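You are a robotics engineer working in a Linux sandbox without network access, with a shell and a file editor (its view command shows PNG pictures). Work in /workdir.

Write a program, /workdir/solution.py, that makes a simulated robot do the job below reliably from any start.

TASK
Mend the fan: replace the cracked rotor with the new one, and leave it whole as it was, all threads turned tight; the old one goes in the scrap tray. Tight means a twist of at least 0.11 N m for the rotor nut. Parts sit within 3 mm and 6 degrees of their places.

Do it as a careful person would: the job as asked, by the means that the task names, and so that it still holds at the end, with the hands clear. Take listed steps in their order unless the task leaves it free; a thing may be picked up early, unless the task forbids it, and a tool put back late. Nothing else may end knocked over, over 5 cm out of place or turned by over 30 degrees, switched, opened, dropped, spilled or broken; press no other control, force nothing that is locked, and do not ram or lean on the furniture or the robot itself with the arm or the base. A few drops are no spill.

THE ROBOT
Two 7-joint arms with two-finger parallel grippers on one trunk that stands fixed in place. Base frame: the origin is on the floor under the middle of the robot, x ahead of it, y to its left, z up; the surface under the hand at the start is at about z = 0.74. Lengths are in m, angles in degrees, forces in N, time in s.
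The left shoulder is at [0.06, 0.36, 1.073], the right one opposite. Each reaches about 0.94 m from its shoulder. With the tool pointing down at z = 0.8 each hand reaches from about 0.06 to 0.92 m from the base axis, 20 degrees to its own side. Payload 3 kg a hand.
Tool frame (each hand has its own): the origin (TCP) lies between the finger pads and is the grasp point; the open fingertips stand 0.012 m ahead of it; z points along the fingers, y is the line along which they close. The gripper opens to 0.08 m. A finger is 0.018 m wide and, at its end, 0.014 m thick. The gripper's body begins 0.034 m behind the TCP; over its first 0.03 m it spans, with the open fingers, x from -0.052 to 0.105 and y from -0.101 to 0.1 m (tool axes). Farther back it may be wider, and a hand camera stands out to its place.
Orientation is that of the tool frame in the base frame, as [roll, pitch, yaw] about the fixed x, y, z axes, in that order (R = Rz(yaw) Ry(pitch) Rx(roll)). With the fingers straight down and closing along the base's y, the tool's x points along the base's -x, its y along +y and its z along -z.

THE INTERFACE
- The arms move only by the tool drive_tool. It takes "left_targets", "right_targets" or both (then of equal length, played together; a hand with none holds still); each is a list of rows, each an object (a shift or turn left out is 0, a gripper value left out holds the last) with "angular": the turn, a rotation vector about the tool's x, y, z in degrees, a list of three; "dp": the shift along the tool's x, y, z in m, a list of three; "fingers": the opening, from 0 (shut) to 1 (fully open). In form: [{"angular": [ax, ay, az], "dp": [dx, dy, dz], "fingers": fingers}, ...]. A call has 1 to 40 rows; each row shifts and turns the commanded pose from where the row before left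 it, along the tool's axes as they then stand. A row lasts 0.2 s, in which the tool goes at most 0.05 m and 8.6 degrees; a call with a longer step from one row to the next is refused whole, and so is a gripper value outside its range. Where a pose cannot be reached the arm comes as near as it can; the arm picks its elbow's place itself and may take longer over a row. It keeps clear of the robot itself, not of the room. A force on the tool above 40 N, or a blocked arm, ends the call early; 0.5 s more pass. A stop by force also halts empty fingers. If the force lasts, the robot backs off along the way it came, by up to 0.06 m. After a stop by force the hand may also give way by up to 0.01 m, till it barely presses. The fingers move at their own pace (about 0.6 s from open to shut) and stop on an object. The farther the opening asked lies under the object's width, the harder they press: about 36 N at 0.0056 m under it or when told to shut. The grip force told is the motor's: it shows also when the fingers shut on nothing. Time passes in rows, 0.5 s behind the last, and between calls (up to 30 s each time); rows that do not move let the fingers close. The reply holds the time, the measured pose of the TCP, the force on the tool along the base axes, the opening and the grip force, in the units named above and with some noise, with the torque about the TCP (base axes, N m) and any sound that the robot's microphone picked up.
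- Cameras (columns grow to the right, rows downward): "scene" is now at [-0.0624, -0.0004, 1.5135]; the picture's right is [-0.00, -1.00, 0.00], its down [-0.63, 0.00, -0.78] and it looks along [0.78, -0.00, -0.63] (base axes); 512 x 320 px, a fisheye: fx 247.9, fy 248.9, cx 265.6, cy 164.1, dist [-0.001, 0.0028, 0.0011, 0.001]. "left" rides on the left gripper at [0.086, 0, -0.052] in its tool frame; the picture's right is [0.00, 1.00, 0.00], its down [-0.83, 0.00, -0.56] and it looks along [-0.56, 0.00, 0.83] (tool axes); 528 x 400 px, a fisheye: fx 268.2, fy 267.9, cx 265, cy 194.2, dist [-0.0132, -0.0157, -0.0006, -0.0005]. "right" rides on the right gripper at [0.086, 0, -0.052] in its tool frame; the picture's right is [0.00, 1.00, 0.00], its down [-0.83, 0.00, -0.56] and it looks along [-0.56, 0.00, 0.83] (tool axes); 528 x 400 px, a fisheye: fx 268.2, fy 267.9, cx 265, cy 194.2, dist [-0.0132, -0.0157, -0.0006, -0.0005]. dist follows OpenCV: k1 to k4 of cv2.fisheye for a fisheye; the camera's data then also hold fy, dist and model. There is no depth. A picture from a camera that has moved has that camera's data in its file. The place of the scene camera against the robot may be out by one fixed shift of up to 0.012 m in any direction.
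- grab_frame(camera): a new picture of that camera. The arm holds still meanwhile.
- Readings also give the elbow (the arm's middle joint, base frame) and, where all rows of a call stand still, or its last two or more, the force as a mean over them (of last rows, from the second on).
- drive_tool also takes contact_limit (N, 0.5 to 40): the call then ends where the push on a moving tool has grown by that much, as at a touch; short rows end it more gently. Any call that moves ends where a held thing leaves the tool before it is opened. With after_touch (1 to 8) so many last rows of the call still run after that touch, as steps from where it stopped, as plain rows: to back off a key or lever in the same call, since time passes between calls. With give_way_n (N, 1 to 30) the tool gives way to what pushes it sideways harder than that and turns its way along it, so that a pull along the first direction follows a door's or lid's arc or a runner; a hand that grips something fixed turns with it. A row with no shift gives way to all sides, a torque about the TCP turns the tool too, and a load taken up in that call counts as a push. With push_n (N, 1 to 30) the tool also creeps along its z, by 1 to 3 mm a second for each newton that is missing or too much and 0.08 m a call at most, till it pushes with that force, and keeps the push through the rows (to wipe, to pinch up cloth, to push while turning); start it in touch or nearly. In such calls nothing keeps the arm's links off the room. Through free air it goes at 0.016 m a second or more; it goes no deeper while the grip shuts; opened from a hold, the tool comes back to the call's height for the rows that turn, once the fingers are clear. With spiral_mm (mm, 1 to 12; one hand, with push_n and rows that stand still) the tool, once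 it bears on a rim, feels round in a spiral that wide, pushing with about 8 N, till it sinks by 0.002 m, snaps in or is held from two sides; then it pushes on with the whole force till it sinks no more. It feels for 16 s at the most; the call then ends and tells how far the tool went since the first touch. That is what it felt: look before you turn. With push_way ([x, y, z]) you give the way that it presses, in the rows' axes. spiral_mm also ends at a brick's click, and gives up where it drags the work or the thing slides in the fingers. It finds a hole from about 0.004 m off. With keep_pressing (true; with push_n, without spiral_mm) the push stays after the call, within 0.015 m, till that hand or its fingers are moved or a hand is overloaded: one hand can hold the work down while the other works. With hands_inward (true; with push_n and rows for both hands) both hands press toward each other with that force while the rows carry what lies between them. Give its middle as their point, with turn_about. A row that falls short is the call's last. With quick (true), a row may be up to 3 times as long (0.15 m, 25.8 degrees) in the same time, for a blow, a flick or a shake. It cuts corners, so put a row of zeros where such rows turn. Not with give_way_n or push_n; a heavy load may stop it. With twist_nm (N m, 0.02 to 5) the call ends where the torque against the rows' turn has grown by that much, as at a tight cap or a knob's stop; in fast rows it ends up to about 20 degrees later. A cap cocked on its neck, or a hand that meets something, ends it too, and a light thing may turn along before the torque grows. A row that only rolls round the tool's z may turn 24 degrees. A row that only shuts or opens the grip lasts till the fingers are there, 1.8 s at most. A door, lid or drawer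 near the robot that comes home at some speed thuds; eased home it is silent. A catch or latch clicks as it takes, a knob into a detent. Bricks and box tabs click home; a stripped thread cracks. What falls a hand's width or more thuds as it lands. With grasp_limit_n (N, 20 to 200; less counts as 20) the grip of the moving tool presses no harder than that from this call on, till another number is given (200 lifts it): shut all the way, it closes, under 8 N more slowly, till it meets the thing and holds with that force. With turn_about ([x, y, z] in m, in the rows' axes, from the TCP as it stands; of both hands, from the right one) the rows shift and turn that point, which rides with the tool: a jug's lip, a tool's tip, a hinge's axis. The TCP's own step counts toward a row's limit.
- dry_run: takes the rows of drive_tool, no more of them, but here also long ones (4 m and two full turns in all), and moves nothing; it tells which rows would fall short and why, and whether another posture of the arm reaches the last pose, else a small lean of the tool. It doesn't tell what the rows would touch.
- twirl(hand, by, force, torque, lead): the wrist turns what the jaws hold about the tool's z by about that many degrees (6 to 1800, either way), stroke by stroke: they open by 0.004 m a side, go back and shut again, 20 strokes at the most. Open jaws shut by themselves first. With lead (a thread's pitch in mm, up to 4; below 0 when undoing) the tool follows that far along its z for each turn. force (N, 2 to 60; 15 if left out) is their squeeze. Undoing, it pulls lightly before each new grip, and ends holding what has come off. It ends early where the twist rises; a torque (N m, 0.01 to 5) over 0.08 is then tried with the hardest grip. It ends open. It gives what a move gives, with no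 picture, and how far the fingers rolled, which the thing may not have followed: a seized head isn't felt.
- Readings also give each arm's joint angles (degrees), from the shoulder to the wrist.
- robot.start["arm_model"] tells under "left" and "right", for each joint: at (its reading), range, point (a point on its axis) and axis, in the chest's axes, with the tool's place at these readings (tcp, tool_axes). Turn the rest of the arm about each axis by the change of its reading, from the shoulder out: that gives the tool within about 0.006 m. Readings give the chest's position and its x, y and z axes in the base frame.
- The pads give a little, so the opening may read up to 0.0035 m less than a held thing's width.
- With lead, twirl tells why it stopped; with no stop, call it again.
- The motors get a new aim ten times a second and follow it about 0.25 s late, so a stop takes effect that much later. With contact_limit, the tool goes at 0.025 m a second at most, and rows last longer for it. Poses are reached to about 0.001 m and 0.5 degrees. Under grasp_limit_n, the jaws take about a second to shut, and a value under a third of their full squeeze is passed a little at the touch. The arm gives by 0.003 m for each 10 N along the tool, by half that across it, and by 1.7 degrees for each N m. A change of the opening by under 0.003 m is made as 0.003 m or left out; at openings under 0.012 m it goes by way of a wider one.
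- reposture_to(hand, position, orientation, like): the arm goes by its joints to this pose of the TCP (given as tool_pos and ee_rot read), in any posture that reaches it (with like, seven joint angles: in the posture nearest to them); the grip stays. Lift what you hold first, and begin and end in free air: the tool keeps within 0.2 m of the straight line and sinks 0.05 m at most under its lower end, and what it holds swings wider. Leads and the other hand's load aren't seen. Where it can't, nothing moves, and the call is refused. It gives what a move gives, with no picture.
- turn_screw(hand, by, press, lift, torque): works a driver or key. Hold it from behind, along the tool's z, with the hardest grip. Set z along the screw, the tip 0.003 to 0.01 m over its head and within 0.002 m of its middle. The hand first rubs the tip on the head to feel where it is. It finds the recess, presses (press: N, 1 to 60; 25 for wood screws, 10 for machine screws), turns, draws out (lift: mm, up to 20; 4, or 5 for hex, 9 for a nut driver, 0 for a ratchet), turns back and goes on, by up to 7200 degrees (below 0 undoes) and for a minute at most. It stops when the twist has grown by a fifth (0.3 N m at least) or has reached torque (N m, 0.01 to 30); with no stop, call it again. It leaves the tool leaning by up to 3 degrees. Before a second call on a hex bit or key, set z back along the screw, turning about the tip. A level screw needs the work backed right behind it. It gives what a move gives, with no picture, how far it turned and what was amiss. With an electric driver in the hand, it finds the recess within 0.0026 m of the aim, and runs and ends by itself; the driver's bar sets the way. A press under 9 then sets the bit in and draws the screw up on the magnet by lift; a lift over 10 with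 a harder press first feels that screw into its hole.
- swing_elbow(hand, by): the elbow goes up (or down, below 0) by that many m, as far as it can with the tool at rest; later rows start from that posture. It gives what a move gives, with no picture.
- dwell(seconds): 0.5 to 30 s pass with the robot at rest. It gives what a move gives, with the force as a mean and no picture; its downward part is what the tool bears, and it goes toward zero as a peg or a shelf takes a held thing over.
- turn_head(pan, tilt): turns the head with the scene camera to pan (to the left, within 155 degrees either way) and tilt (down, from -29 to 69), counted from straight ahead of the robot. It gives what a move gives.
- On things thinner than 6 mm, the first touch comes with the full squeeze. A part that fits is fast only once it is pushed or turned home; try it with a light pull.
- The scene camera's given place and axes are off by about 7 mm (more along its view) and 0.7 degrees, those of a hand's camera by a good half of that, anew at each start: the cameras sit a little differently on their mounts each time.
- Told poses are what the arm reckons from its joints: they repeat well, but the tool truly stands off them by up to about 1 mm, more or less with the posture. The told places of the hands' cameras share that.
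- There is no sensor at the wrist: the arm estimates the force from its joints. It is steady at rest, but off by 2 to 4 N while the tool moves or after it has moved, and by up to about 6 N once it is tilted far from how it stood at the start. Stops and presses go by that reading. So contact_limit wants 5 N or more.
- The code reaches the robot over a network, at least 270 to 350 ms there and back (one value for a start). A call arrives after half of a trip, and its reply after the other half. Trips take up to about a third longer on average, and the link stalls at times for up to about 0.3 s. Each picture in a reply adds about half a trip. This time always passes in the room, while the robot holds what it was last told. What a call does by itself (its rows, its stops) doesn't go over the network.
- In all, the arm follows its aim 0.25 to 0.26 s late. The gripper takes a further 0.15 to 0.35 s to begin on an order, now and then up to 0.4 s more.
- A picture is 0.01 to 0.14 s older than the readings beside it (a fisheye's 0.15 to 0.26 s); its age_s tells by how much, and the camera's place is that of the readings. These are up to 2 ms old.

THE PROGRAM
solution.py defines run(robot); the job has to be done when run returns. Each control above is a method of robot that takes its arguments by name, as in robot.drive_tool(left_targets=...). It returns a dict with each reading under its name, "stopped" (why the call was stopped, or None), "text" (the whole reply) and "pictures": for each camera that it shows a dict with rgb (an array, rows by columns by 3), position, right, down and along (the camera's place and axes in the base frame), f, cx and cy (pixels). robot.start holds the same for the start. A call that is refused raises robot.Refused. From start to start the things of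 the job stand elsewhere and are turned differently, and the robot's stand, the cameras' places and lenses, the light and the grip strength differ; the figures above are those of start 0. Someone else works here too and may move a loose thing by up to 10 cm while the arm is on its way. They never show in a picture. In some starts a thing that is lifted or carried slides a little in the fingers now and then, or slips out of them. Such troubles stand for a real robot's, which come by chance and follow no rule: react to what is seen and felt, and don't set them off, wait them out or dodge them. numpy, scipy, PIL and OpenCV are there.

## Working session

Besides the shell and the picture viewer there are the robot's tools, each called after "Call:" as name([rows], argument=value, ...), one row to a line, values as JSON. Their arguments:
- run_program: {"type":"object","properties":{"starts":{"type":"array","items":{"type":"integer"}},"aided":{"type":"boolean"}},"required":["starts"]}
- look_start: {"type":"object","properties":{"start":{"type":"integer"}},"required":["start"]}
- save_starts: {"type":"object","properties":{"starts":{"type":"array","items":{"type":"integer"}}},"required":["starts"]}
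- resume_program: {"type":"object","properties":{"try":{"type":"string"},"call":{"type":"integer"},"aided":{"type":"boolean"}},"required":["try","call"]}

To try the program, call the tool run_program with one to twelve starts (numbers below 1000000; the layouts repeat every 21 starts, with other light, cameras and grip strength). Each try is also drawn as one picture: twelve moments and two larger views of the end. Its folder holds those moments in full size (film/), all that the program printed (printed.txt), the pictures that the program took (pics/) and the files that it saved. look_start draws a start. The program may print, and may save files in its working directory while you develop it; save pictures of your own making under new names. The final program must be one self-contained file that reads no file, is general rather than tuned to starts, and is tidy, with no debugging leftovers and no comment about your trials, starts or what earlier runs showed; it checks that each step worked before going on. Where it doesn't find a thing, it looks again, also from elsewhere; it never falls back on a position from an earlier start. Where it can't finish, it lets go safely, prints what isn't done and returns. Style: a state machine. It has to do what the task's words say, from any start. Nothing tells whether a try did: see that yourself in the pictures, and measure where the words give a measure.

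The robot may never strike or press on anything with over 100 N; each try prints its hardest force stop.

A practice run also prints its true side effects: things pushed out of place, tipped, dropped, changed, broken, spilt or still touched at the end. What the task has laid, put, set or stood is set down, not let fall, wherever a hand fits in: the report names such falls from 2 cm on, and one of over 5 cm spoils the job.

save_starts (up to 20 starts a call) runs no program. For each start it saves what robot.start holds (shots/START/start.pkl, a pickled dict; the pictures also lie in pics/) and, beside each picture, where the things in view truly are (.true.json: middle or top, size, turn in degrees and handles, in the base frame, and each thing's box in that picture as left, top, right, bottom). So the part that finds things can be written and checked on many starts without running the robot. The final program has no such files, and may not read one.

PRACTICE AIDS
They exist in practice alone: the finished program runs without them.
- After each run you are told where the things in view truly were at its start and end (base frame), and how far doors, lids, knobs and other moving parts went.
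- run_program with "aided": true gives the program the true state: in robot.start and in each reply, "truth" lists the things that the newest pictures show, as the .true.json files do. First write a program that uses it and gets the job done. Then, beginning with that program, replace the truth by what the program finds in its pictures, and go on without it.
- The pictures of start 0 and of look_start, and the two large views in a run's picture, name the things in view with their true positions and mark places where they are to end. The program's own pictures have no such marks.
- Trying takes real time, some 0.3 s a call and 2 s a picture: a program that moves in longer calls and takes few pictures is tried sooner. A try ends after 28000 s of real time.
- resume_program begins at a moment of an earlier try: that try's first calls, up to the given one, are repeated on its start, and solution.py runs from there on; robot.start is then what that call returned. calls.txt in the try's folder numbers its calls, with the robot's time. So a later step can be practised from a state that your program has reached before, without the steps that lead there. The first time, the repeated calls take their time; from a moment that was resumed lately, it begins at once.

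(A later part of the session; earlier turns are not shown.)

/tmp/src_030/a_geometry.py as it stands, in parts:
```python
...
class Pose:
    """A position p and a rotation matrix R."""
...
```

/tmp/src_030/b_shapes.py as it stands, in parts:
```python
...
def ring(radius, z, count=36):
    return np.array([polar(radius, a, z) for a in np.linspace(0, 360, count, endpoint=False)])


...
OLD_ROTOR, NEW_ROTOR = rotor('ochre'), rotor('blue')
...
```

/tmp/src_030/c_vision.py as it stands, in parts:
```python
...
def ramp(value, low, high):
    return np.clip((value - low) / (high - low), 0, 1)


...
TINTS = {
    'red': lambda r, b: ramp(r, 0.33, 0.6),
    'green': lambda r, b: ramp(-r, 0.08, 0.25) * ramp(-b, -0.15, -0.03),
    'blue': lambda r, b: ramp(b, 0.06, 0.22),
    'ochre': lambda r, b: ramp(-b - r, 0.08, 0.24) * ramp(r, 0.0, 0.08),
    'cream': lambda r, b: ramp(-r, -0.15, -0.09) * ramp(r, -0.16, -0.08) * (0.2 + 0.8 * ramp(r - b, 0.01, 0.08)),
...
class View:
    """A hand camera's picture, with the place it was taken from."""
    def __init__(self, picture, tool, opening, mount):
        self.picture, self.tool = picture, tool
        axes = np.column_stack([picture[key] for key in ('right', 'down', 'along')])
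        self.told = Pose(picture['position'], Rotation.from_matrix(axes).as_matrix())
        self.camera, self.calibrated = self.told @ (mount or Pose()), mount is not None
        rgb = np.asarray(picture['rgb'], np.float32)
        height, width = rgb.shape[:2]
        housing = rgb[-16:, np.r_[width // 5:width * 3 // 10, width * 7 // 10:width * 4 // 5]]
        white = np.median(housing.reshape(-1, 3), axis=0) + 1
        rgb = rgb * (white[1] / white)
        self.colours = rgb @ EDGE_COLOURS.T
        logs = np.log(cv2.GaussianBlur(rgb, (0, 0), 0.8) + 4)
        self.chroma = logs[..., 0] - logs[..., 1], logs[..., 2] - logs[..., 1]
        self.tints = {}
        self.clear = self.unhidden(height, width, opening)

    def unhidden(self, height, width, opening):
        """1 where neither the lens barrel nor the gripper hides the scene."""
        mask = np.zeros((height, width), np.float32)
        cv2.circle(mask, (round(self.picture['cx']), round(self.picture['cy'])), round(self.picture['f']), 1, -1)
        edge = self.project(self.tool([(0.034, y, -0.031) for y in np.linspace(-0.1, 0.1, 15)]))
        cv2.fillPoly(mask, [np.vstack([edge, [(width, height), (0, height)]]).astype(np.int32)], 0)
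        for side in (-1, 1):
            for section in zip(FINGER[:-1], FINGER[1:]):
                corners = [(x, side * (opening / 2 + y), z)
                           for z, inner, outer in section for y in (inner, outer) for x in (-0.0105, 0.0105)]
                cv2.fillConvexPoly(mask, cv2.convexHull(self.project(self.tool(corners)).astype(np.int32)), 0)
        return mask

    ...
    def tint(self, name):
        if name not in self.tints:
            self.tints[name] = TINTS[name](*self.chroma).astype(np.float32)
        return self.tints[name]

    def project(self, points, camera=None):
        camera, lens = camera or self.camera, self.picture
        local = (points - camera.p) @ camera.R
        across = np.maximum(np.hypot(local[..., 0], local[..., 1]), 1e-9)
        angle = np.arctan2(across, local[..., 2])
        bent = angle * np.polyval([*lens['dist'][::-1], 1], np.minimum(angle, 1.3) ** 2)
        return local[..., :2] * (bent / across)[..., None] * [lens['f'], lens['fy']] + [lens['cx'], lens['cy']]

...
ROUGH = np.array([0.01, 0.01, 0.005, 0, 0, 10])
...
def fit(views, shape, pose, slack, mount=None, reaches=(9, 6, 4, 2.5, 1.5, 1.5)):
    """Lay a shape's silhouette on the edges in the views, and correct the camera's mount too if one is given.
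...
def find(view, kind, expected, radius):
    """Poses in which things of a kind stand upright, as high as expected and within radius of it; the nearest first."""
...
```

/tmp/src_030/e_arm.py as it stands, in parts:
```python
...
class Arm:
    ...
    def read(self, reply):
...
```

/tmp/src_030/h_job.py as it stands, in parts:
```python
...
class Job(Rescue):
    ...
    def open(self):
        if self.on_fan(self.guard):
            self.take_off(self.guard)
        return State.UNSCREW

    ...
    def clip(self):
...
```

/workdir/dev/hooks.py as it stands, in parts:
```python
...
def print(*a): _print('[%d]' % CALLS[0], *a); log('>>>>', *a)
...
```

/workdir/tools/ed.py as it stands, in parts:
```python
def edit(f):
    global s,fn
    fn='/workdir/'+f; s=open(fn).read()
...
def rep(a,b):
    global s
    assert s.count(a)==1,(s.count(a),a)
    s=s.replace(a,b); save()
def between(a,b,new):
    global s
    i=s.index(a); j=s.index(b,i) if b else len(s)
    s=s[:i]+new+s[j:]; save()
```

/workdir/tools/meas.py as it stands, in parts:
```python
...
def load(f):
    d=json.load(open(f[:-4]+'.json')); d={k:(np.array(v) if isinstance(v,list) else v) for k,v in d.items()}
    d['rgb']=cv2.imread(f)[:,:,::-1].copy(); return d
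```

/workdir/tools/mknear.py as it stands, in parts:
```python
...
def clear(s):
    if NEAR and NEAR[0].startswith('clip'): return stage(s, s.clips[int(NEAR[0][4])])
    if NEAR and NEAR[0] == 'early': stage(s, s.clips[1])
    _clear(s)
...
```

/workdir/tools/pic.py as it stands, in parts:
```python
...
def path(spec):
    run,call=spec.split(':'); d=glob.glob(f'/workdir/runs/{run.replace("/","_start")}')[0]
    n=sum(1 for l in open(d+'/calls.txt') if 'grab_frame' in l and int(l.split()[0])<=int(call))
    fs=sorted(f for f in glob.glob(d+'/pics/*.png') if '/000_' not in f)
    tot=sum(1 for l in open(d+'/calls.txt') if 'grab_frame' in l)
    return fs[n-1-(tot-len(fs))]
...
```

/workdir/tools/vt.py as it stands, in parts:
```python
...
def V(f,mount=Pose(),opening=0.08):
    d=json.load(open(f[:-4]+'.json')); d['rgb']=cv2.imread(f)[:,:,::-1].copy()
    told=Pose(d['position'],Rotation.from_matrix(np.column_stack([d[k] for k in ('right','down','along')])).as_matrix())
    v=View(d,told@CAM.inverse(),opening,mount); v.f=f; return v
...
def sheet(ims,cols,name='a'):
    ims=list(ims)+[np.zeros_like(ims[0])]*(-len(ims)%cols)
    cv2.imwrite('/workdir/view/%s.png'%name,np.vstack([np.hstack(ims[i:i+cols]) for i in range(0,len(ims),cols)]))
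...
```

```bash
cd /workdir; sed -n 125,150p runs/030_start138/calls.txt | cut -c1-100; cat > tools/t21.py <<'E'
# collect rotor pictures (on the shaft / in the tray) with masks
exec(open('/workdir/tools/vt.py').read())
import pickle,os
FANS={**dict.fromkeys((0,8,10,16,17,18,19),(0.71,0.15)),1:(0.76,0.10),6:(0.76,0.10),**dict.fromkeys((2,3,9,12),(0.71,0.10)),4:(0.71,0.25),**dict.fromkeys((5,7,14,20),(0.71,0.20)),11:(0.76,0.15),13:(0.76,0.25),15:(0.76,0.20)}
out=[]; seen=set()
TINTS['ochre']=lambda r,b: ramp(-b-r,-0.03,0.1)*ramp(r,0.0,0.08)*ramp(-b,0.15,0.25)
for d in sorted(glob.glob('/workdir/runs/0*'),reverse=True):
    run,st=d.split('/')[-1].split('_start'); st=int(st)
    if not os.path.exists(d+'/calls.txt'): continue
    L=[l.split() for l in open(d+'/calls.txt')]
    tw=[i for i,l in enumerate(L) if 'twirl' in l[3]]
    if not tw: continue
    k=tw[0]
    for t in tw[1:]:
        if t-k<9: k=t
        else: break
    g=[int(l[0]) for l in L[k:] if 'grab_frame' in l[3]]
    if len(g)<2: continue
    f=np.array(FANS[st%21])
    for what,call,exp in (('shaft',g[1],Pose([*f,0.852])),('tray',g[-1],Pose([f[0]+0.095,f[1]-0.40,0.744]))):
        if (st,what) in seen: continue
        if what=='tray' and 'is mended' not in open(d+'/printed.txt').read(): continue
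        try: p=picpath(f'{run}/{st}:{call}')
        except Exception as e: continue
        v=V(p,None)
        fs=find(v,OLD_ROTOR,exp,0.05)
        if not fs: print(run,st,what,'none',p); continue
        pose,m,_=fit([v],OLD_ROTOR.shape,fs[0],ROUGH)
        seen.add((st,what)); out.append((st,what,p,pose.p,pose.R)); print(run,st,what,'%.2f'%m,end='; ',flush=True)
pickle.dump(out,open('/tmp/rot.pkl','wb'))
E
time python3 tools/t21.py
```

```text
125 326.2 s grab_frame
126 328.7 s drive_tool
127 334.2 s twirl
128 336.0 s drive_tool
129 336.4 s grab_frame
130 337.7 s drive_tool
131 405.7 s twirl
132 410.2 s drive_tool
133 410.6 s grab_frame
134 411.9 s drive_tool
135 477.5 s twirl
136 482.0 s drive_tool
137 482.4 s grab_frame
138 483.7 s drive_tool
139 520.9 s twirl
140 522.8 s drive_tool
141 531.7 s drive_tool
142 532.1 s grab_frame
143 534.8 s drive_tool
144 537.5 s drive_tool
145 538.8 s drive_tool
146 540.1 s drive_tool
147 543.8 s drive_tool
148 544.2 s grab_frame
149 547.3 s drive_tool
150 547.7 s grab_frame
030 139 shaft 0.94; 030 139 tray 1.00; 030 138 shaft 0.93; 030 133 shaft 0.98; 030 133 tray 0.98; 030 132 shaft 0.97; 030 132 tray 0.99; 030 131 shaft 0.95; 030 131 tray 1.00; 030 130 shaft 0.95; 030 130 tray 0.99; 030 129 shaft 0.98; 030 129 tray 0.99; 030 128 shaft 0.98; 030 128 tray 0.99; 030 127 shaft 0.98; 030 127 tray 0.98; 030 126 shaft 0.97; 030 126 tray 0.98; 030 125 shaft 0.97; 030 125 tray 0.99; 030 124 shaft 0.97; 030 124 tray 1.00; 029 8 shaft none /workdir/runs/029_start8/pics/265_left.png
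028 8 shaft 0.97; 028 7 shaft 0.97; 028 7 tray 0.99; 028 6 shaft 0.98; 028 6 tray 0.99; 028 5 shaft 0.97; 028 5 tray 0.99; 028 4 shaft 0.97; 028 4 tray 0.99; 028 3 shaft 0.96; 028 2 shaft 0.96; 028 2 tray 1.00; 028 15 shaft 0.96; 028 15 tray 0.99; 028 13 shaft 0.93; 028 13 tray 0.98; 028 11 shaft 0.96; 028 11 tray 0.99; 028 1 shaft 0.97; 028 1 tray 0.99; 028 0 shaft 0.98; 028 0 tray 0.99; 027 8 tray 0.97; 025 123 shaft 0.97; 025 123 tray 0.99; 025 122 shaft 0.97; 025 122 tray 0.99; 025 121 shaft 0.96; 025 121 tray 0.98; 025 120 shaft 0.97; 025 120 tray 0.99; 025 119 shaft 0.99; 025 119 tray 0.99; 025 118 shaft 0.95; 025 116 shaft 0.98; 025 116 tray 1.00; 025 115 shaft 0.95; 025 115 tray 0.99; 025 114 shaft 0.97; 025 114 tray 0.99; 025 113 shaft 0.95; 025 113 tray 0.99; 025 112 shaft 0.96; 025 112 tray 0.99; 024 9 shaft 0.95; 024 9 tray 0.99; 024 3 tray 0.98; 024 12 shaft 0.96; 024 10 shaft 0.96; 024 10 tray 0.99; 022 12 tray 1.00; 021 111 shaft 0.97; 021 111 tray 1.00; 021 110 shaft 0.96; 021 110 tray 0.99; 021 109 shaft 0.96; 021 109 tray 1.00; 021 108 shaft 0.99; 021 107 shaft 0.96; 021 107 tray 1.00; 021 106 shaft 0.95; 021 106 tray 0.99; 021 105 shaft 0.97; 021 105 tray 1.00; 021 104 shaft 0.98; 021 104 tray 0.99; 021 103 shaft 0.98; 021 103 tray 0.99; 021 102 shaft 0.95; 021 102 tray 0.99; 021 101 shaft 0.98; 021 101 tray 0.99; 021 100 shaft 0.98; 021 100 tray 0.97; 020 41 shaft 0.98; 020 41 tray 0.99; 020 39 shaft 0.95; 020 39 tray 1.00; 020 36 shaft 0.96; 020 36 tray 0.99; 020 34 shaft 0.98; 020 34 tray 0.99; 020 32 shaft 0.98; 020 32 tray 0.99; 020 29 shaft 0.97; 020 29 tray 0.99; 020 23 shaft 0.99; 020 23 tray 0.99; 020 22 shaft 0.96; 020 22 tray 0.95; 
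real	0m37.912s
user	0m36.804s
sys	0m0.221s
```

```bash
cd /workdir; cat > tools/t22.py <<'E'
exec(open('/workdir/tools/vt.py').read())
import pickle
D=pickle.load(open('/tmp/rot.pkl','rb'))
def mask(v,shape,pose):
    m=np.zeros(v.clear.shape,np.uint8)
    for t,p in shape: cv2.fillConvexPoly(m,cv2.convexHull(v.project(pose(p)).astype(np.int32)),1)
    return m
rows=[]
for st,what,f,p,R in D:
    if what!=sys.argv[1]: continue
    v=V(f,None); pose=Pose(p,R)
    rgb=v.picture['rgb'].astype(np.float32); h,w=rgb.shape[:2]
    wh=np.median(rgb[-16:, np.r_[w // 5:w * 3 // 10, w * 7 // 10:w * 4 // 5]].reshape(-1,3),axis=0)+1
    m=(cv2.erode(mask(v,OLD_ROTOR.shape,pose),np.ones((5,5),np.uint8))>0)&(v.clear>0)
    r,b=v.chroma
    t=np.zeros(m.shape,np.uint8)
    for q in np.vstack([ring(0.2,0.74),ring(0.24,0.74),ring(0.16,0.74)])+pose.p*[1,1,0]:
        cv2.circle(t,tuple(int(x) for x in v.project(q)),4,1,-1)
    t=(t>0)&(v.clear>0)&~m&(r>0.08)&(r<0.6)
    y=-b-r
    rows.append((np.median(y[m]),'%3d white %+.3f %+.3f | rotor r %.2f b %.2f y %s | table r %.2f b %.2f y %s | tint %.2f'%(st,np.log(wh[0]/wh[1]),np.log(wh[2]/wh[1]),np.median(r[m]),np.median(b[m]),np.percentile(y[m],[10,50,90]).round(2),np.median(r[t]),np.median(b[t]),np.percentile(y[t],[10,50,90]).round(2),v.tint('ochre')[m].mean())))
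for _,s in sorted(rows): print(s)
E
python3 tools/t22.py shaft; python3 tools/t22.py tray | awk 'NR<8||NR>48'
```

```text
138 white -0.066 -0.066 | rotor r 0.22 b -0.32 y [0.02 0.09 0.16] | table r 0.25 b -0.15 y [-0.16 -0.09 -0.04] | tint 0.19
  1 white -0.025 -0.059 | rotor r 0.17 b -0.32 y [0.09 0.16 0.22] | table r 0.21 b -0.16 y [-0.1  -0.04  0.01] | tint 0.48
 41 white +0.034 -0.054 | rotor r 0.16 b -0.35 y [0.1  0.19 0.28] | table r 0.19 b -0.17 y [-0.09 -0.02  0.07] | tint 0.63
118 white -0.009 -0.052 | rotor r 0.13 b -0.33 y [0.13 0.2  0.28] | table r 0.17 b -0.15 y [-0.07 -0.01  0.05] | tint 0.70
  3 white +0.034 -0.062 | rotor r 0.15 b -0.35 y [0.12 0.2  0.29] | table r 0.18 b -0.18 y [-0.07 -0.    0.09] | tint 0.69
126 white +0.060 -0.068 | rotor r 0.14 b -0.35 y [0.13 0.21 0.28] | table r 0.18 b -0.21 y [-0.06  0.03  0.09] | tint 0.74
  8 white +0.082 -0.082 | rotor r 0.13 b -0.34 y [0.14 0.21 0.29] | table r 0.16 b -0.17 y [-0.06  0.01  0.09] | tint 0.75
102 white +0.045 -0.105 | rotor r 0.15 b -0.37 y [0.14 0.21 0.29] | table r 0.18 b -0.22 y [-0.04  0.04  0.11] | tint 0.77
100 white +0.000 -0.043 | rotor r 0.13 b -0.34 y [0.14 0.21 0.29] | table r 0.16 b -0.18 y [-0.05  0.01  0.07] | tint 0.76
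 23 white +0.025 -0.051 | rotor r 0.14 b -0.36 y [0.14 0.22 0.3 ] | table r 0.17 b -0.18 y [-0.05  0.01  0.09] | tint 0.77
121 white +0.040 -0.058 | rotor r 0.14 b -0.36 y [0.14 0.22 0.3 ] | table r 0.17 b -0.19 y [-0.05  0.02  0.09] | tint 0.78
 15 white +0.070 -0.071 | rotor r 0.14 b -0.36 y [0.14 0.22 0.31] | table r 0.17 b -0.18 y [-0.05  0.01  0.09] | tint 0.77
116 white +0.059 -0.025 | rotor r 0.14 b -0.36 y [0.15 0.22 0.3 ] | table r 0.17 b -0.18 y [-0.04  0.01  0.09] | tint 0.78
105 white +0.014 -0.030 | rotor r 0.14 b -0.36 y [0.15 0.22 0.29] | table r 0.17 b -0.19 y [-0.04  0.02  0.09] | tint 0.78
101 white +0.074 -0.080 | rotor r 0.13 b -0.35 y [0.15 0.22 0.29] | table r 0.18 b -0.21 y [-0.05  0.03  0.08] | tint 0.79
 34 white +0.054 -0.047 | rotor r 0.15 b -0.37 y [0.15 0.22 0.31] | table r 0.18 b -0.20 y [-0.05  0.02  0.1 ] | tint 0.79
113 white +0.058 -0.107 | rotor r 0.13 b -0.36 y [0.15 0.22 0.3 ] | table r 0.17 b -0.21 y [-0.04  0.04  0.09] | tint 0.80
  6 white +0.043 -0.042 | rotor r 0.14 b -0.37 y [0.15 0.22 0.3 ] | table r 0.18 b -0.19 y [-0.04  0.01  0.09] | tint 0.81
120 white +0.023 -0.027 | rotor r 0.13 b -0.36 y [0.15 0.23 0.31] | table r 0.17 b -0.20 y [-0.04  0.03  0.08] | tint 0.81
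 10 white +0.054 -0.061 | rotor r 0.13 b -0.36 y [0.15 0.23 0.3 ] | table r 0.17 b -0.22 y [-0.04  0.05  0.09] | tint 0.81
108 white +0.070 -0.035 | rotor r 0.14 b -0.37 y [0.15 0.23 0.32] | table r 0.17 b -0.19 y [-0.04  0.01  0.1 ] | tint 0.81
  2 white +0.052 -0.033 | rotor r 0.15 b -0.38 y [0.16 0.23 0.3 ] | table r 0.18 b -0.21 y [-0.02  0.03  0.09] | tint 0.82
 12 white +0.045 -0.077 | rotor r 0.15 b -0.38 y [0.16 0.23 0.3 ] | table r 0.18 b -0.23 y [-0.03  0.05  0.12] | tint 0.82
115 white +0.088 -0.065 | rotor r 0.14 b -0.36 y [0.16 0.23 0.3 ] | table r 0.17 b -0.20 y [-0.03  0.04  0.1 ] | tint 0.82
  0 white +0.035 -0.036 | rotor r 0.14 b -0.36 y [0.16 0.23 0.3 ] | table r 0.17 b -0.20 y [-0.04  0.03  0.1 ] | tint 0.82
123 white -0.008 -0.008 | rotor r 0.13 b -0.36 y [0.16 0.23 0.3 ] | table r 0.17 b -0.18 y [-0.04  0.02  0.07] | tint 0.82
  9 white +0.049 -0.086 | rotor r 0.12 b -0.35 y [0.15 0.23 0.3 ] | table r 0.16 b -0.21 y [-0.02  0.05  0.1 ] | tint 0.82
 36 white +0.079 -0.085 | rotor r 0.13 b -0.36 y [0.15 0.23 0.32] | table r 0.17 b -0.17 y [-0.05  0.01  0.1 ] | tint 0.80
  5 white +0.015 -0.023 | rotor r 0.14 b -0.37 y [0.16 0.23 0.3 ] | table r 0.16 b -0.21 y [-0.03  0.05  0.1 ] | tint 0.83
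 13 white +0.050 -0.062 | rotor r 0.09 b -0.32 y [0.15 0.23 0.31] | table r 0.13 b -0.17 y [-0.04  0.04  0.09] | tint 0.80
130 white +0.113 -0.054 | rotor r 0.12 b -0.35 y [0.16 0.23 0.3 ] | table r 0.16 b -0.20 y [-0.03  0.05  0.1 ] | tint 0.84
129 white +0.003 +0.031 | rotor r 0.13 b -0.36 y [0.16 0.23 0.3 ] | table r 0.17 b -0.19 y [-0.03  0.02  0.1 ] | tint 0.84
128 white +0.026 -0.010 | rotor r 0.13 b -0.37 y [0.16 0.24 0.31] | table r 0.17 b -0.20 y [-0.03  0.03  0.1 ] | tint 0.85
122 white -0.054 +0.041 | rotor r 0.14 b -0.37 y [0.16 0.24 0.3 ] | table r 0.18 b -0.21 y [-0.03  0.03  0.09] | tint 0.85
 22 white +0.034 -0.053 | rotor r 0.12 b -0.36 y [0.16 0.24 0.31] | table r 0.16 b -0.22 y [-0.03  0.05  0.1 ] | tint 0.85
103 white +0.000 +0.012 | rotor r 0.13 b -0.37 y [0.17 0.24 0.32] | table r 0.16 b -0.19 y [-0.02  0.04  0.11] | tint 0.85
124 white +0.028 +0.003 | rotor r 0.14 b -0.38 y [0.17 0.24 0.32] | table r 0.17 b -0.20 y [-0.02  0.03  0.1 ] | tint 0.86
112 white +0.024 +0.011 | rotor r 0.15 b -0.39 y [0.16 0.24 0.33] | table r 0.18 b -0.20 y [-0.03  0.02  0.09] | tint 0.84
  7 white +0.078 -0.054 | rotor r 0.13 b -0.38 y [0.16 0.24 0.33] | table r 0.17 b -0.19 y [-0.04  0.02  0.11] | tint 0.85
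133 white +0.044 -0.015 | rotor r 0.13 b -0.37 y [0.17 0.24 0.31] | table r 0.17 b -0.21 y [-0.03  0.05  0.1 ] | tint 0.86
 11 white +0.074 -0.048 | rotor r 0.13 b -0.37 y [0.16 0.24 0.32] | table r 0.18 b -0.23 y [-0.03  0.05  0.1 ] | tint 0.86
 29 white +0.117 -0.086 | rotor r 0.09 b -0.33 y [0.17 0.24 0.32] | table r 0.13 b -0.19 y [-0.01  0.06  0.1 ] | tint 0.83
111 white +0.029 -0.030 | rotor r 0.12 b -0.37 y [0.17 0.24 0.31] | table r 0.17 b -0.21 y [-0.04  0.04  0.08] | tint 0.86
 32 white +0.007 +0.021 | rotor r 0.14 b -0.39 y [0.15 0.24 0.34] | table r 0.18 b -0.19 y [-0.04  0.01  0.09] | tint 0.84
127 white +0.089 -0.046 | rotor r 0.15 b -0.40 y [0.16 0.25 0.35] | table r 0.19 b -0.21 y [-0.04  0.02  0.12] | tint 0.84
107 white +0.054 -0.028 | rotor r 0.14 b -0.38 y [0.18 0.25 0.31] | table r 0.17 b -0.22 y [-0.01  0.05  0.1 ] | tint 0.88
119 white +0.069 -0.053 | rotor r 0.13 b -0.38 y [0.17 0.25 0.34] | table r 0.17 b -0.20 y [-0.02  0.03  0.09] | tint 0.87
  4 white +0.029 -0.013 | rotor r 0.15 b -0.39 y [0.17 0.25 0.31] | table r 0.19 b -0.21 y [-0.02  0.02  0.09] | tint 0.88
125 white +0.042 -0.017 | rotor r 0.12 b -0.37 y [0.18 0.25 0.32] | table r 0.16 b -0.21 y [-0.02  0.06  0.11] | tint 0.88
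 39 white +0.034 -0.053 | rotor r 0.13 b -0.39 y [0.17 0.25 0.33] | table r 0.19 b -0.24 y [-0.02  0.04  0.09] | tint 0.88
132 white +0.004 +0.042 | rotor r 0.12 b -0.37 y [0.18 0.25 0.32] | table r 0.17 b -0.20 y [-0.02  0.03  0.11] | tint 0.88
110 white -0.007 +0.003 | rotor r 0.12 b -0.38 y [0.18 0.25 0.32] | table r 0.17 b -0.23 y [-0.02  0.06  0.1 ] | tint 0.89
109 white -0.008 +0.008 | rotor r 0.12 b -0.38 y [0.18 0.25 0.33] | table r 0.17 b -0.24 y [-0.02  0.06  0.1 ] | tint 0.89
139 white +0.027 +0.000 | rotor r 0.12 b -0.38 y [0.18 0.26 0.33] | table r 0.16 b -0.23 y [-0.01  0.07  0.11] | tint 0.89
131 white -0.007 +0.043 | rotor r 0.13 b -0.39 y [0.18 0.26 0.34] | table r 0.17 b -0.23 y [-0.01  0.07  0.12] | tint 0.91
106 white +0.055 -0.033 | rotor r 0.09 b -0.36 y [0.19 0.26 0.33] | table r 0.14 b -0.21 y [-0.01  0.07  0.13] | tint 0.89
104 white +0.059 -0.018 | rotor r 0.12 b -0.39 y [0.19 0.26 0.35] | table r 0.16 b -0.21 y [-0.01  0.05  0.13] | tint 0.91
114 white +0.090 -0.078 | rotor r 0.09 b -0.37 y [0.2  0.28 0.35] | table r 0.15 b -0.23 y [0.   0.07 0.11] | tint 0.91
 22 white +0.030 -0.108 | rotor r 0.19 b -0.33 y [0.04 0.14 0.22] | table r 0.24 b -0.22 y [-0.12 -0.03  0.01] | tint 0.39
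104 white -0.010 -0.091 | rotor r 0.18 b -0.34 y [0.08 0.16 0.23] | table r 0.21 b -0.20 y [-0.11 -0.02  0.02] | tint 0.48
127 white +0.020 -0.053 | rotor r 0.17 b -0.35 y [0.1  0.19 0.27] | table r 0.19 b -0.20 y [-0.09  0.    0.07] | tint 0.62
128 white -0.024 -0.024 | rotor r 0.13 b -0.32 y [0.11 0.19 0.25] | table r 0.17 b -0.18 y [-0.07  0.02  0.05] | tint 0.64
120 white +0.000 -0.078 | rotor r 0.15 b -0.34 y [0.11 0.19 0.26] | table r 0.19 b -0.23 y [-0.09  0.04  0.08] | tint 0.63
121 white +0.071 -0.104 | rotor r 0.15 b -0.34 y [0.11 0.19 0.25] | table r 0.18 b -0.21 y [-0.07  0.03  0.07] | tint 0.65
 41 white +0.020 -0.047 | rotor r 0.15 b -0.34 y [0.11 0.19 0.27] | table r 0.17 b -0.20 y [-0.07  0.02  0.06] | tint 0.66
106 white +0.000 -0.009 | rotor r 0.11 b -0.37 y [0.17 0.26 0.32] | table r 0.17 b -0.25 y [0.   0.07 0.11] | tint 0.89
111 white +0.023 +0.023 | rotor r 0.12 b -0.39 y [0.17 0.26 0.33] | table r 0.17 b -0.26 y [0.01 0.09 0.13] | tint 0.88
 11 white +0.000 +0.000 | rotor r 0.12 b -0.38 y [0.17 0.26 0.35] | table r 0.18 b -0.26 y [0.   0.07 0.12] | tint 0.90
  2 white +0.020 +0.026 | rotor r 0.16 b -0.43 y [0.2  0.27 0.33] | table r 0.19 b -0.26 y [0.02 0.07 0.13] | tint 0.93
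107 white +0.000 +0.040 | rotor r 0.14 b -0.42 y [0.2  0.27 0.34] | table r 0.17 b -0.25 y [0.03 0.07 0.13] | tint 0.94
114 white +0.092 -0.083 | rotor r 0.10 b -0.38 y [0.2  0.28 0.36] | table r 0.18 b -0.25 y [0.01 0.07 0.11] | tint 0.93
 39 white -0.008 +0.008 | rotor r 0.13 b -0.41 y [0.21 0.28 0.35] | table r 0.19 b -0.27 y [0.02 0.07 0.1 ] | tint 0.95
```

```bash
cd /workdir; cat > tools/t23.py <<'E'
# the table's green cast over many pictures
exec(open('/workdir/tools/vt.py').read())
import pickle,random
out=[]; seen=set()
for d in sorted(glob.glob('/workdir/runs/0[23]*'),reverse=True):
    st=int(d.split('start')[-1])
    if st in seen: continue
    fs=sorted(f for f in glob.glob(d+'/pics/*.png') if '/000_' not in f)[:130]
    if len(fs)<30: continue
    seen.add(st); ys=[]
    for f in fs[st%2::2]:
        v=V(f,None); r,b=v.chroma; w=(v.tint('wood')*v.clear)>0.5
        y=np.median(-(r+b)[w]) if w.any() else 0
        out.append((y,w.sum(),f)); ys.append(y)
    print(st,np.percentile(ys,[0,10,50,90,100]).round(2),end='; ',flush=True)
pickle.dump(out,open('/tmp/cast.pkl','wb'))
print(); print(np.percentile([o[0] for o in out],[0,0.5,2,10,50,90,98,99.5,100])); print(np.percentile([o[1] for o in out],[0,0.5,2,10,50,90]))
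E
time python3 tools/t23.py
```

```text
139 [-0.05  0.04  0.06  0.07  0.08]; 138 [-0.2  -0.14 -0.05  0.07  0.08]; 133 [-0.08  0.02  0.04  0.06  0.08]; 132 [-0.09 -0.03  0.03  0.05  0.08]; 131 [-0.06  0.02  0.05  0.06  0.07]; 130 [-0.01  0.02  0.05  0.07  0.09]; 129 [-0.08 -0.    0.02  0.04  0.07]; 128 [-0.08  0.    0.03  0.05  0.08]; 127 [-0.1  -0.02  0.01  0.03  0.07]; 126 [-0.04  0.02  0.05  0.08  0.09]; 125 [-0.09  0.01  0.04  0.07  0.09]; 124 [-0.04 -0.01  0.03  0.05  0.08]; 8 [-0.08 -0.06  0.01  0.08  0.09]; 7 [-0.09  0.    0.02  0.05  0.08]; 6 [-0.05  0.01  0.03  0.05  0.1 ]; 5 [-0.08 -0.01  0.04  0.07  0.09]; 4 [-0.07 -0.03  0.02  0.04  0.07]; 3 [-0.1  -0.02  0.    0.03  0.06]; 2 [-0.1  -0.01  0.03  0.05  0.09]; 15 [-0.09 -0.    0.03  0.07  0.09]; 13 [-0.06  0.    0.05  0.08  0.09]; 11 [-0.06  0.03  0.05  0.07  0.08]; 1 [-0.09 -0.05 -0.01  0.04  0.07]; 0 [-0.05  0.02  0.04  0.06  0.08]; 118 [-0.05 -0.03 -0.02  0.    0.02]; 123 [-0.08 -0.    0.03  0.06  0.08]; 122 [-0.05  0.02  0.04  0.06  0.08]; 121 [-0.07  0.01  0.03  0.06  0.07]; 120 [-0.06  0.01  0.04  0.05  0.08]; 119 [-0.11 -0.    0.02  0.05  0.07]; 117 [-0.19 -0.16 -0.05  0.05  0.1 ]; 116 [-0.07 -0.    0.02  0.04  0.06]; 115 [-0.08  0.01  0.03  0.05  0.06]; 114 [-0.05  0.05  0.07  0.09  0.1 ]; 113 [-0.03  0.03  0.06  0.08  0.09]; 112 [-0.08 -0.03  0.01  0.03  0.05]; 9 [-0.08  0.01  0.05  0.07  0.08]; 12 [-0.1  -0.06  0.03  0.07  0.08]; 10 [-0.05  0.    0.06  0.08  0.08]; 111 [-0.08 -0.04  0.05  0.08  0.1 ]; 110 [-0.04  0.01  0.05  0.06  0.07]; 109 [-0.03  0.04  0.06  0.07  0.09]; 108 [-0.11 -0.08  0.01  0.03  0.06]; 107 [-0.05  0.02  0.05  0.06  0.08]; 106 [-0.06  0.03  0.05  0.06  0.07]; 105 [-0.08  0.01  0.03  0.07  0.08]; 104 [-0.08 -0.02  0.02  0.05  0.06]; 103 [-0.06  0.02  0.04  0.06  0.09]; 102 [-0.04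  0.02  0.04  0.06  0.08]; 101 [-0.03  0.02  0.04  0.08  0.1 ]; 100 [-0.04  0.01  0.02  0.04  0.06]; 41 [-0.08 -0.06 -0.02  0.02  0.07]; 39 [-0.1   0.01  0.05  0.07  0.07]; 36 [-0.11 -0.04  0.02  0.04  0.06]; 34 [-0.09 -0.05  0.02  0.05  0.07]; 32 [-0.1  -0.09  0.    0.03  0.04]; 29 [-0.06  0.02  0.05  0.07  0.08]; 23 [-0.08 -0.01  0.02  0.05  0.07]; 22 [-0.04 -0.    0.05  0.06  0.08]; 
[-0.1989 -0.1449 -0.0951 -0.0309  0.0304  0.0651  0.0808  0.092   0.1021]
[ 13785.   33021.9  39561.5  55563.5  84791.5 123478.5]
real	0m49.274s
user	0m34.714s
sys	0m2.158s
```

```bash
cd /workdir; cat tools/ed.py; python3 - <<'E'
exec(open('/workdir/tools/ed.py').read())
edit('src/c_vision.py')
rep("""        self.chroma = logs[..., 0] - logs[..., 1], logs[..., 2] - logs[..., 1]
        self.tints = {}
        self.clear = self.unhidden(height, width, opening)
""","""        self.clear = self.unhidden(height, width, opening)
        self.chroma = self.without_green_cast(logs[..., 0] - logs[..., 1], logs[..., 2] - logs[..., 1])
        self.tints = {}

    def without_green_cast(self, r, b):
        \"\"\"The housing that serves as white takes on the colour of what is near it; the wooden table corrects that.\"\"\"
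        wood = TINTS['wood'](r, b) * self.clear > 0.5
        cast = np.median((r + b)[wood]) / 2 + 0.02 if wood.mean() > 0.03 else 0
        return r - cast, b - cast
""")
E
git diff --stat 2>/dev/null; diff src/c_vision.py /tmp/src_030/c_vision.py
cat > tools/t24.py <<'E'
exec(open('/workdir/tools/vt.py').read())
import pickle
D=sorted(pickle.load(open('/tmp/cast.pkl','rb')))
C={'red':(0,0,255),'green':(0,200,0),'blue':(255,0,0),'ochre':(0,200,255),'cream':(200,0,200),'grey':(90,90,90),'wood':(0,30,60)}
def comp(v): return np.clip(sum(v.tint(t)[...,None]*np.array(c) for t,c in C.items()),0,255).astype(np.uint8)
ims=[]; new=View.without_green_cast
for i in map(int,sys.argv[1:]):
    y,n,f=D[i]; print(i,y,n,f)
    View.without_green_cast=lambda s,r,b:(r,b); a=V(f,None); View.without_green_cast=new; b=V(f,None)
    ims+=[cv2.resize(x,None,fx=0.6,fy=0.6,interpolation=cv2.INTER_AREA) for x in (a.picture['rgb'][:,:,::-1],comp(a),comp(b))]
sheet(ims,6)
E
python3 tools/t24.py 0 1 5 20 40 60 90 120 200 -1
```

```text
def edit(f):
    global s,fn
    fn='/workdir/'+f; s=open(fn).read()
def save(): open(fn,'w').write(s)
def rep(a,b):
    global s
    assert s.count(a)==1,(s.count(a),a)
    s=s.replace(a,b); save()
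def between(a,b,new):
    global s
    i=s.index(a); j=s.index(b,i) if b else len(s)
    s=s[:i]+new+s[j:]; save()
40,41c40
<         self.clear = self.unhidden(height, width, opening)
<         self.chroma = self.without_green_cast(logs[..., 0] - logs[..., 1], logs[..., 2] - logs[..., 1])
---
>         self.chroma = logs[..., 0] - logs[..., 1], logs[..., 2] - logs[..., 1]
43,48c42
< 
<     def without_green_cast(self, r, b):
<         """The housing that serves as white takes on the colour of what is near it; the wooden table corrects that."""
<         wood = TINTS['wood'](r, b) * self.clear > 0.5
<         cast = np.median((r + b)[wood]) / 2 + 0.02 if wood.mean() > 0.03 else 0
<         return r - cast, b - cast
---
>         self.clear = self.unhidden(height, width, opening)
0 -0.19886231 65472 /workdir/runs/030_start138/pics/016_left.png
1 -0.19385624 51253 /workdir/runs/025_start117/pics/161_left.png
5 -0.17453098 68399 /workdir/runs/030_start138/pics/331_left.png
20 -0.110142946 67606 /workdir/runs/025_start119/pics/030_right.png
40 -0.09890652 34642 /workdir/runs/020_start32/pics/353_left.png
60 -0.09227657 46956 /workdir/runs/020_start32/pics/319_left.png
90 -0.07902336 34484 /workdir/runs/030_start132/pics/311_left.png
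120 -0.0685935 71411 /workdir/runs/028_start4/pics/298_left.png
200 -0.04379058 59714 /workdir/runs/021_start111/pics/370_left.png
-1 0.10206699 60271 /workdir/runs/025_start117/pics/143_right.png
```

View /workdir/view/a.png

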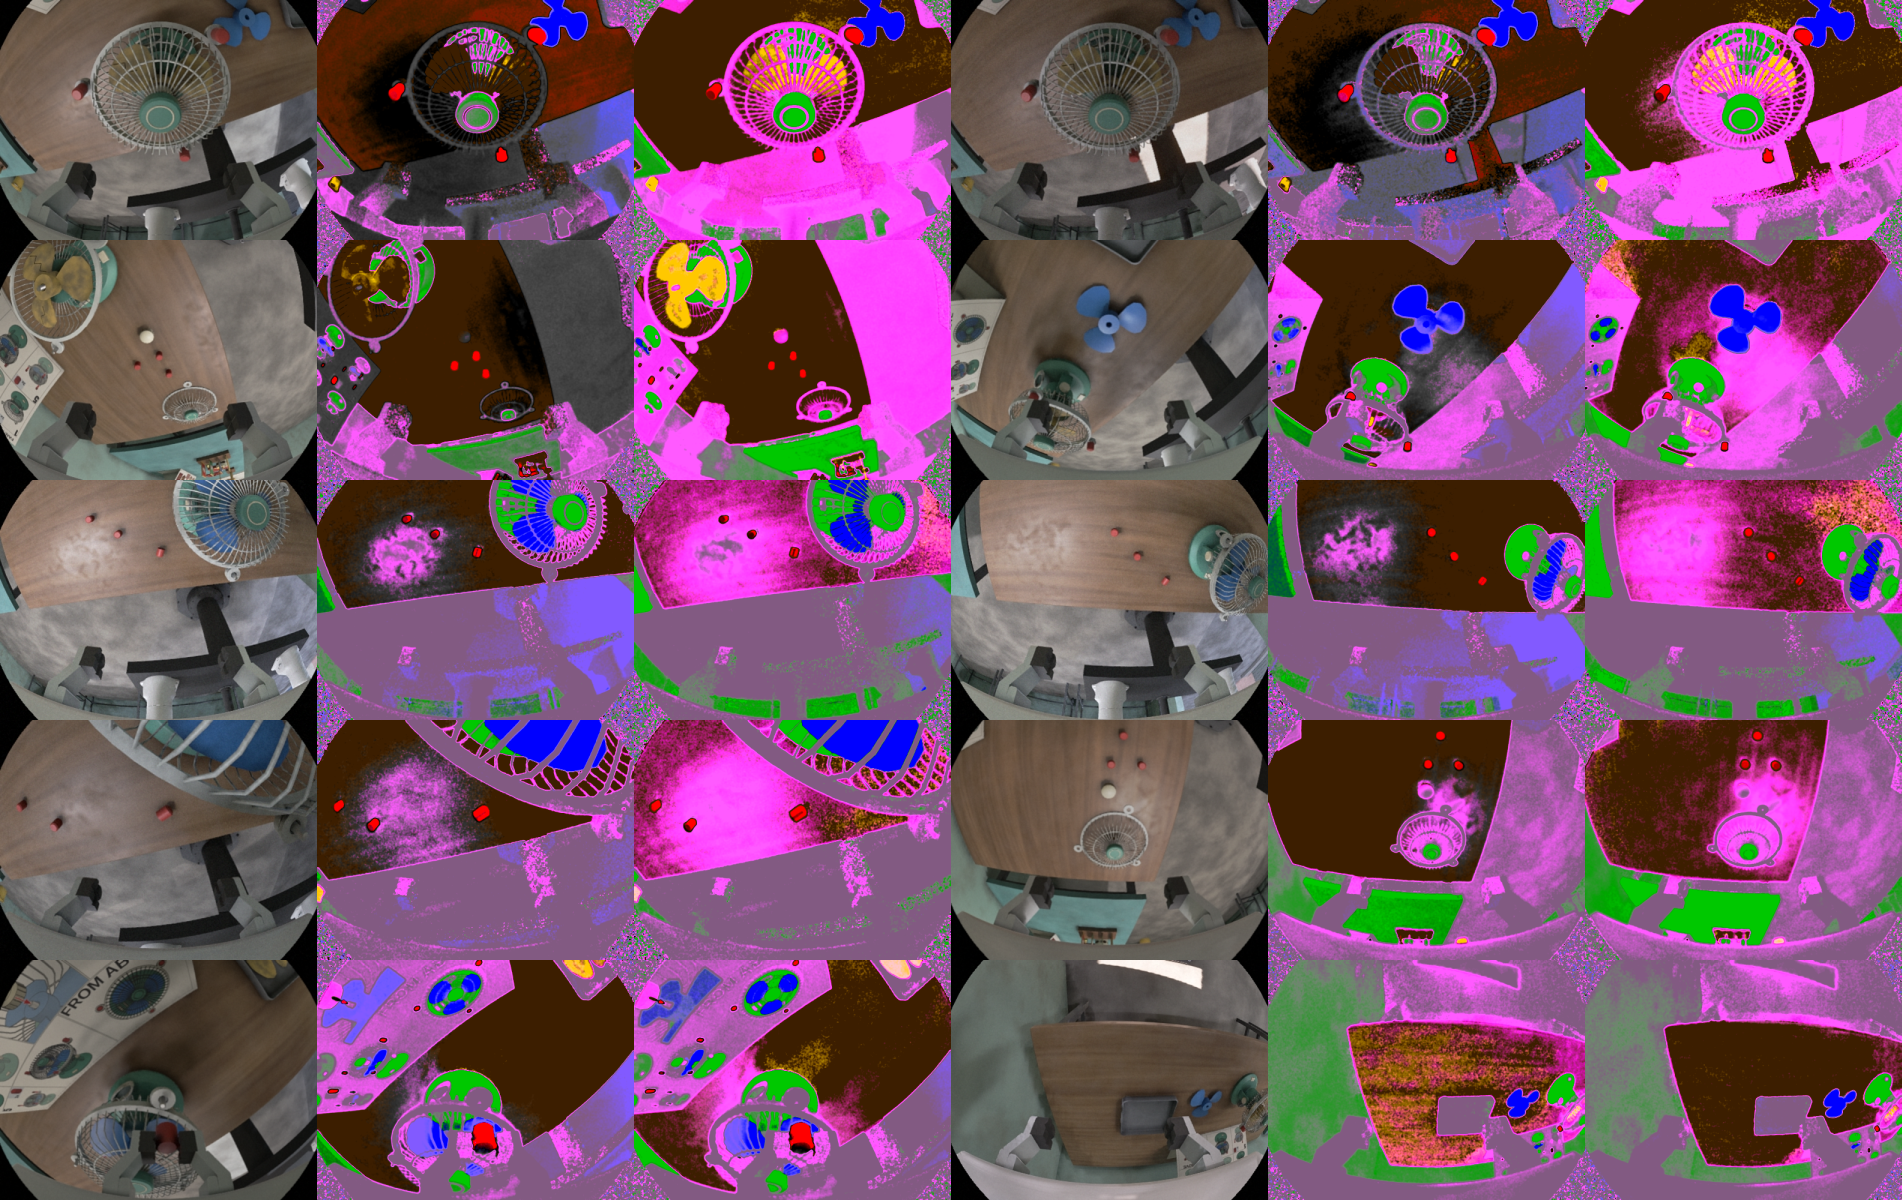

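```bash
cd /workdir; cat > tools/t25.py <<'E'
exec(open('/workdir/tools/vt.py').read())
import pickle
View.without_green_cast=lambda s,r,b:(r,b)
D=sorted(pickle.load(open('/tmp/cast.pkl','rb')))
edges=np.arange(0.1,0.56,0.05)
print(edges)
for i in (0,1,5,20,40,60,90,120,200,400,800,1500,2000,2500,3000,-1):
    y,n,f=D[i]; v=V(f,None); r,b=v.chroma; w=v.tint('wood')*v.clear>0.5
    s=(r-b)[w]; y=-(r+b)[w]
    print('%5d'%i,' '.join('%+.2f'%np.median(y[(s>a)&(s<a+0.05)]) if ((s>a)&(s<a+0.05)).sum()>500 else '  .  ' for a in edges), [round(float(np.median(y-c*(s-0.38))),3) for c in (0,0.3,0.5,0.7)])
R=[]
for y,n,f in D[::5]:
    v=V(f,None); r,b=v.chroma; w=v.tint('wood')*v.clear>0.5; s=(r-b)[w]; y=-(r+b)[w]
    R.append([np.median(y-c*(s-0.38)) for c in (0,0.3,0.4,0.5,0.6,0.7,1.0)])
print(np.percentile(R,[0,1,5,25,50,75,95,99,100],axis=0).round(3))
E
python3 tools/t25.py
```

```text
[0.1  0.15 0.2  0.25 0.3  0.35 0.4  0.45 0.5  0.55]
    0   .     .   -0.10 -0.14 -0.16 -0.27 -0.26 -0.23 -0.18 -0.17 [-0.199, -0.243, -0.271, -0.291]
    1   .     .   -0.10 -0.11 -0.22 -0.22 -0.20 -0.19 -0.18 -0.15 [-0.194, -0.213, -0.222, -0.231]
    5   .     .     .   -0.16 -0.22 -0.22 -0.19 -0.16 -0.12 +0.05 [-0.175, -0.195, -0.207, -0.216]
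   20   .     .   -0.12 -0.13 -0.12 -0.08 -0.05 -0.02   .     .   [-0.11, -0.093, -0.083, -0.074]
   40   .     .   -0.11 -0.10 -0.07 -0.06   .     .     .     .   [-0.099, -0.066, -0.043, -0.02]
   60   .     .   -0.12 -0.11 -0.09 -0.03 +0.01   .     .     .   [-0.092, -0.069, -0.052, -0.035]
   90   .   -0.06 -0.10 -0.09 -0.06 -0.03 -0.02   .     .     .   [-0.079, -0.049, -0.03, -0.011]
  120   .     .   -0.11 -0.10 -0.07 -0.05 -0.03   .     .     .   [-0.069, -0.055, -0.045, -0.035]
  200   .     .   -0.10 -0.09 -0.07 -0.05 -0.04 -0.02 +0.02 +0.04 [-0.044, -0.048, -0.049, -0.055]
  400   .   -0.04 -0.02 -0.02 -0.02 +0.00 +0.01 +0.02 +0.05   .   [-0.01, 0.002, 0.009, 0.019]
  800   .   -0.03 -0.04 -0.03 +0.00 +0.02 +0.10 +0.12   .     .   [0.015, 0.024, 0.031, 0.04]
 1500   .     .   +0.01 -0.03 +0.01 +0.01 +0.05 +0.10 +0.11   .   [0.036, 0.04, 0.035, 0.031]
 2000   .     .   -0.02 -0.02 +0.00 +0.04 +0.06 +0.08 +0.09 +0.10 [0.05, 0.039, 0.034, 0.03]
 2500   .   -0.03 -0.02 +0.00 +0.03 +0.06 +0.09 +0.11 +0.12 +0.12 [0.071, 0.063, 0.061, 0.061]Traceback (most recent call last):
  File "/workdir/tools/t25.py", line 8, in <module>
    y,n,f=D[i]; v=V(f,None); r,b=v.chroma; w=v.tint('wood')*v.clear>0.5
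          ~^^^
IndexError: list index out of range
```

```bash
cd /workdir; python3 - <<'E'
exec(open('/workdir/tools/ed.py').read())
edit('src/c_vision.py')
between("    def without_green_cast","    def unhidden",'''    def without_cast(self, r, b):
        """Green light on the housing, which serves as white, leaves a purple cast; the table's wood shows how much."""
        wood = (TINTS['wood'](r, b) * self.clear > 0.5) & (r - b > 0.33)
        cast = max(np.median((r + b)[wood]) / 2 + 0.01, 0) if wood.mean() > 0.03 else 0
        return r - cast, b - cast

''')
rep("self.without_green_cast(","self.without_cast(")
E
sed -i 's/without_green_cast/without_cast/g' tools/t24.py; python3 tools/t24.py 0 1 5 20 40 60 90 120 200 400; python3 tools/t22.py shaft | head -6;  python3 tools/t22.py tray | head -4
```

```text
0 -0.19886231 65472 /workdir/runs/030_start138/pics/016_left.png
1 -0.19385624 51253 /workdir/runs/025_start117/pics/161_left.png
5 -0.17453098 68399 /workdir/runs/030_start138/pics/331_left.png
20 -0.110142946 67606 /workdir/runs/025_start119/pics/030_right.png
40 -0.09890652 34642 /workdir/runs/020_start32/pics/353_left.png
60 -0.09227657 46956 /workdir/runs/020_start32/pics/319_left.png
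90 -0.07902336 34484 /workdir/runs/030_start132/pics/311_left.png
120 -0.0685935 71411 /workdir/runs/028_start4/pics/298_left.png
200 -0.04379058 59714 /workdir/runs/021_start111/pics/370_left.png
400 -0.009660006 61200 /workdir/runs/020_start29/pics/166_left.png
138 white -0.066 -0.066 | rotor r 0.17 b -0.36 y [0.12 0.19 0.26] | table r 0.21 b -0.20 y [-0.06  0.    0.06] | tint 0.66
118 white -0.009 -0.052 | rotor r 0.13 b -0.33 y [0.13 0.2  0.28] | table r 0.17 b -0.15 y [-0.07 -0.01  0.05] | tint 0.70
  3 white +0.034 -0.062 | rotor r 0.15 b -0.35 y [0.12 0.2  0.29] | table r 0.18 b -0.18 y [-0.07 -0.    0.09] | tint 0.69
  1 white -0.025 -0.059 | rotor r 0.14 b -0.35 y [0.13 0.2  0.27] | table r 0.19 b -0.19 y [-0.06  0.01  0.05] | tint 0.71
126 white +0.060 -0.068 | rotor r 0.14 b -0.35 y [0.13 0.21 0.28] | table r 0.18 b -0.21 y [-0.06  0.03  0.09] | tint 0.74
  8 white +0.082 -0.082 | rotor r 0.13 b -0.34 y [0.14 0.21 0.29] | table r 0.16 b -0.17 y [-0.06  0.01  0.09] | tint 0.75
 22 white +0.030 -0.108 | rotor r 0.17 b -0.35 y [0.08 0.17 0.25] | table r 0.22 b -0.24 y [-0.09  0.01  0.05] | tint 0.55
104 white -0.010 -0.091 | rotor r 0.16 b -0.35 y [0.1  0.18 0.26] | table r 0.20 b -0.21 y [-0.09  0.01  0.05] | tint 0.61
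127 white +0.020 -0.053 | rotor r 0.17 b -0.35 y [0.1  0.19 0.27] | table r 0.19 b -0.20 y [-0.09  0.    0.07] | tint 0.62
128 white -0.024 -0.024 | rotor r 0.13 b -0.32 y [0.11 0.19 0.25] | table r 0.17 b -0.18 y [-0.07  0.02  0.05] | tint 0.64
```

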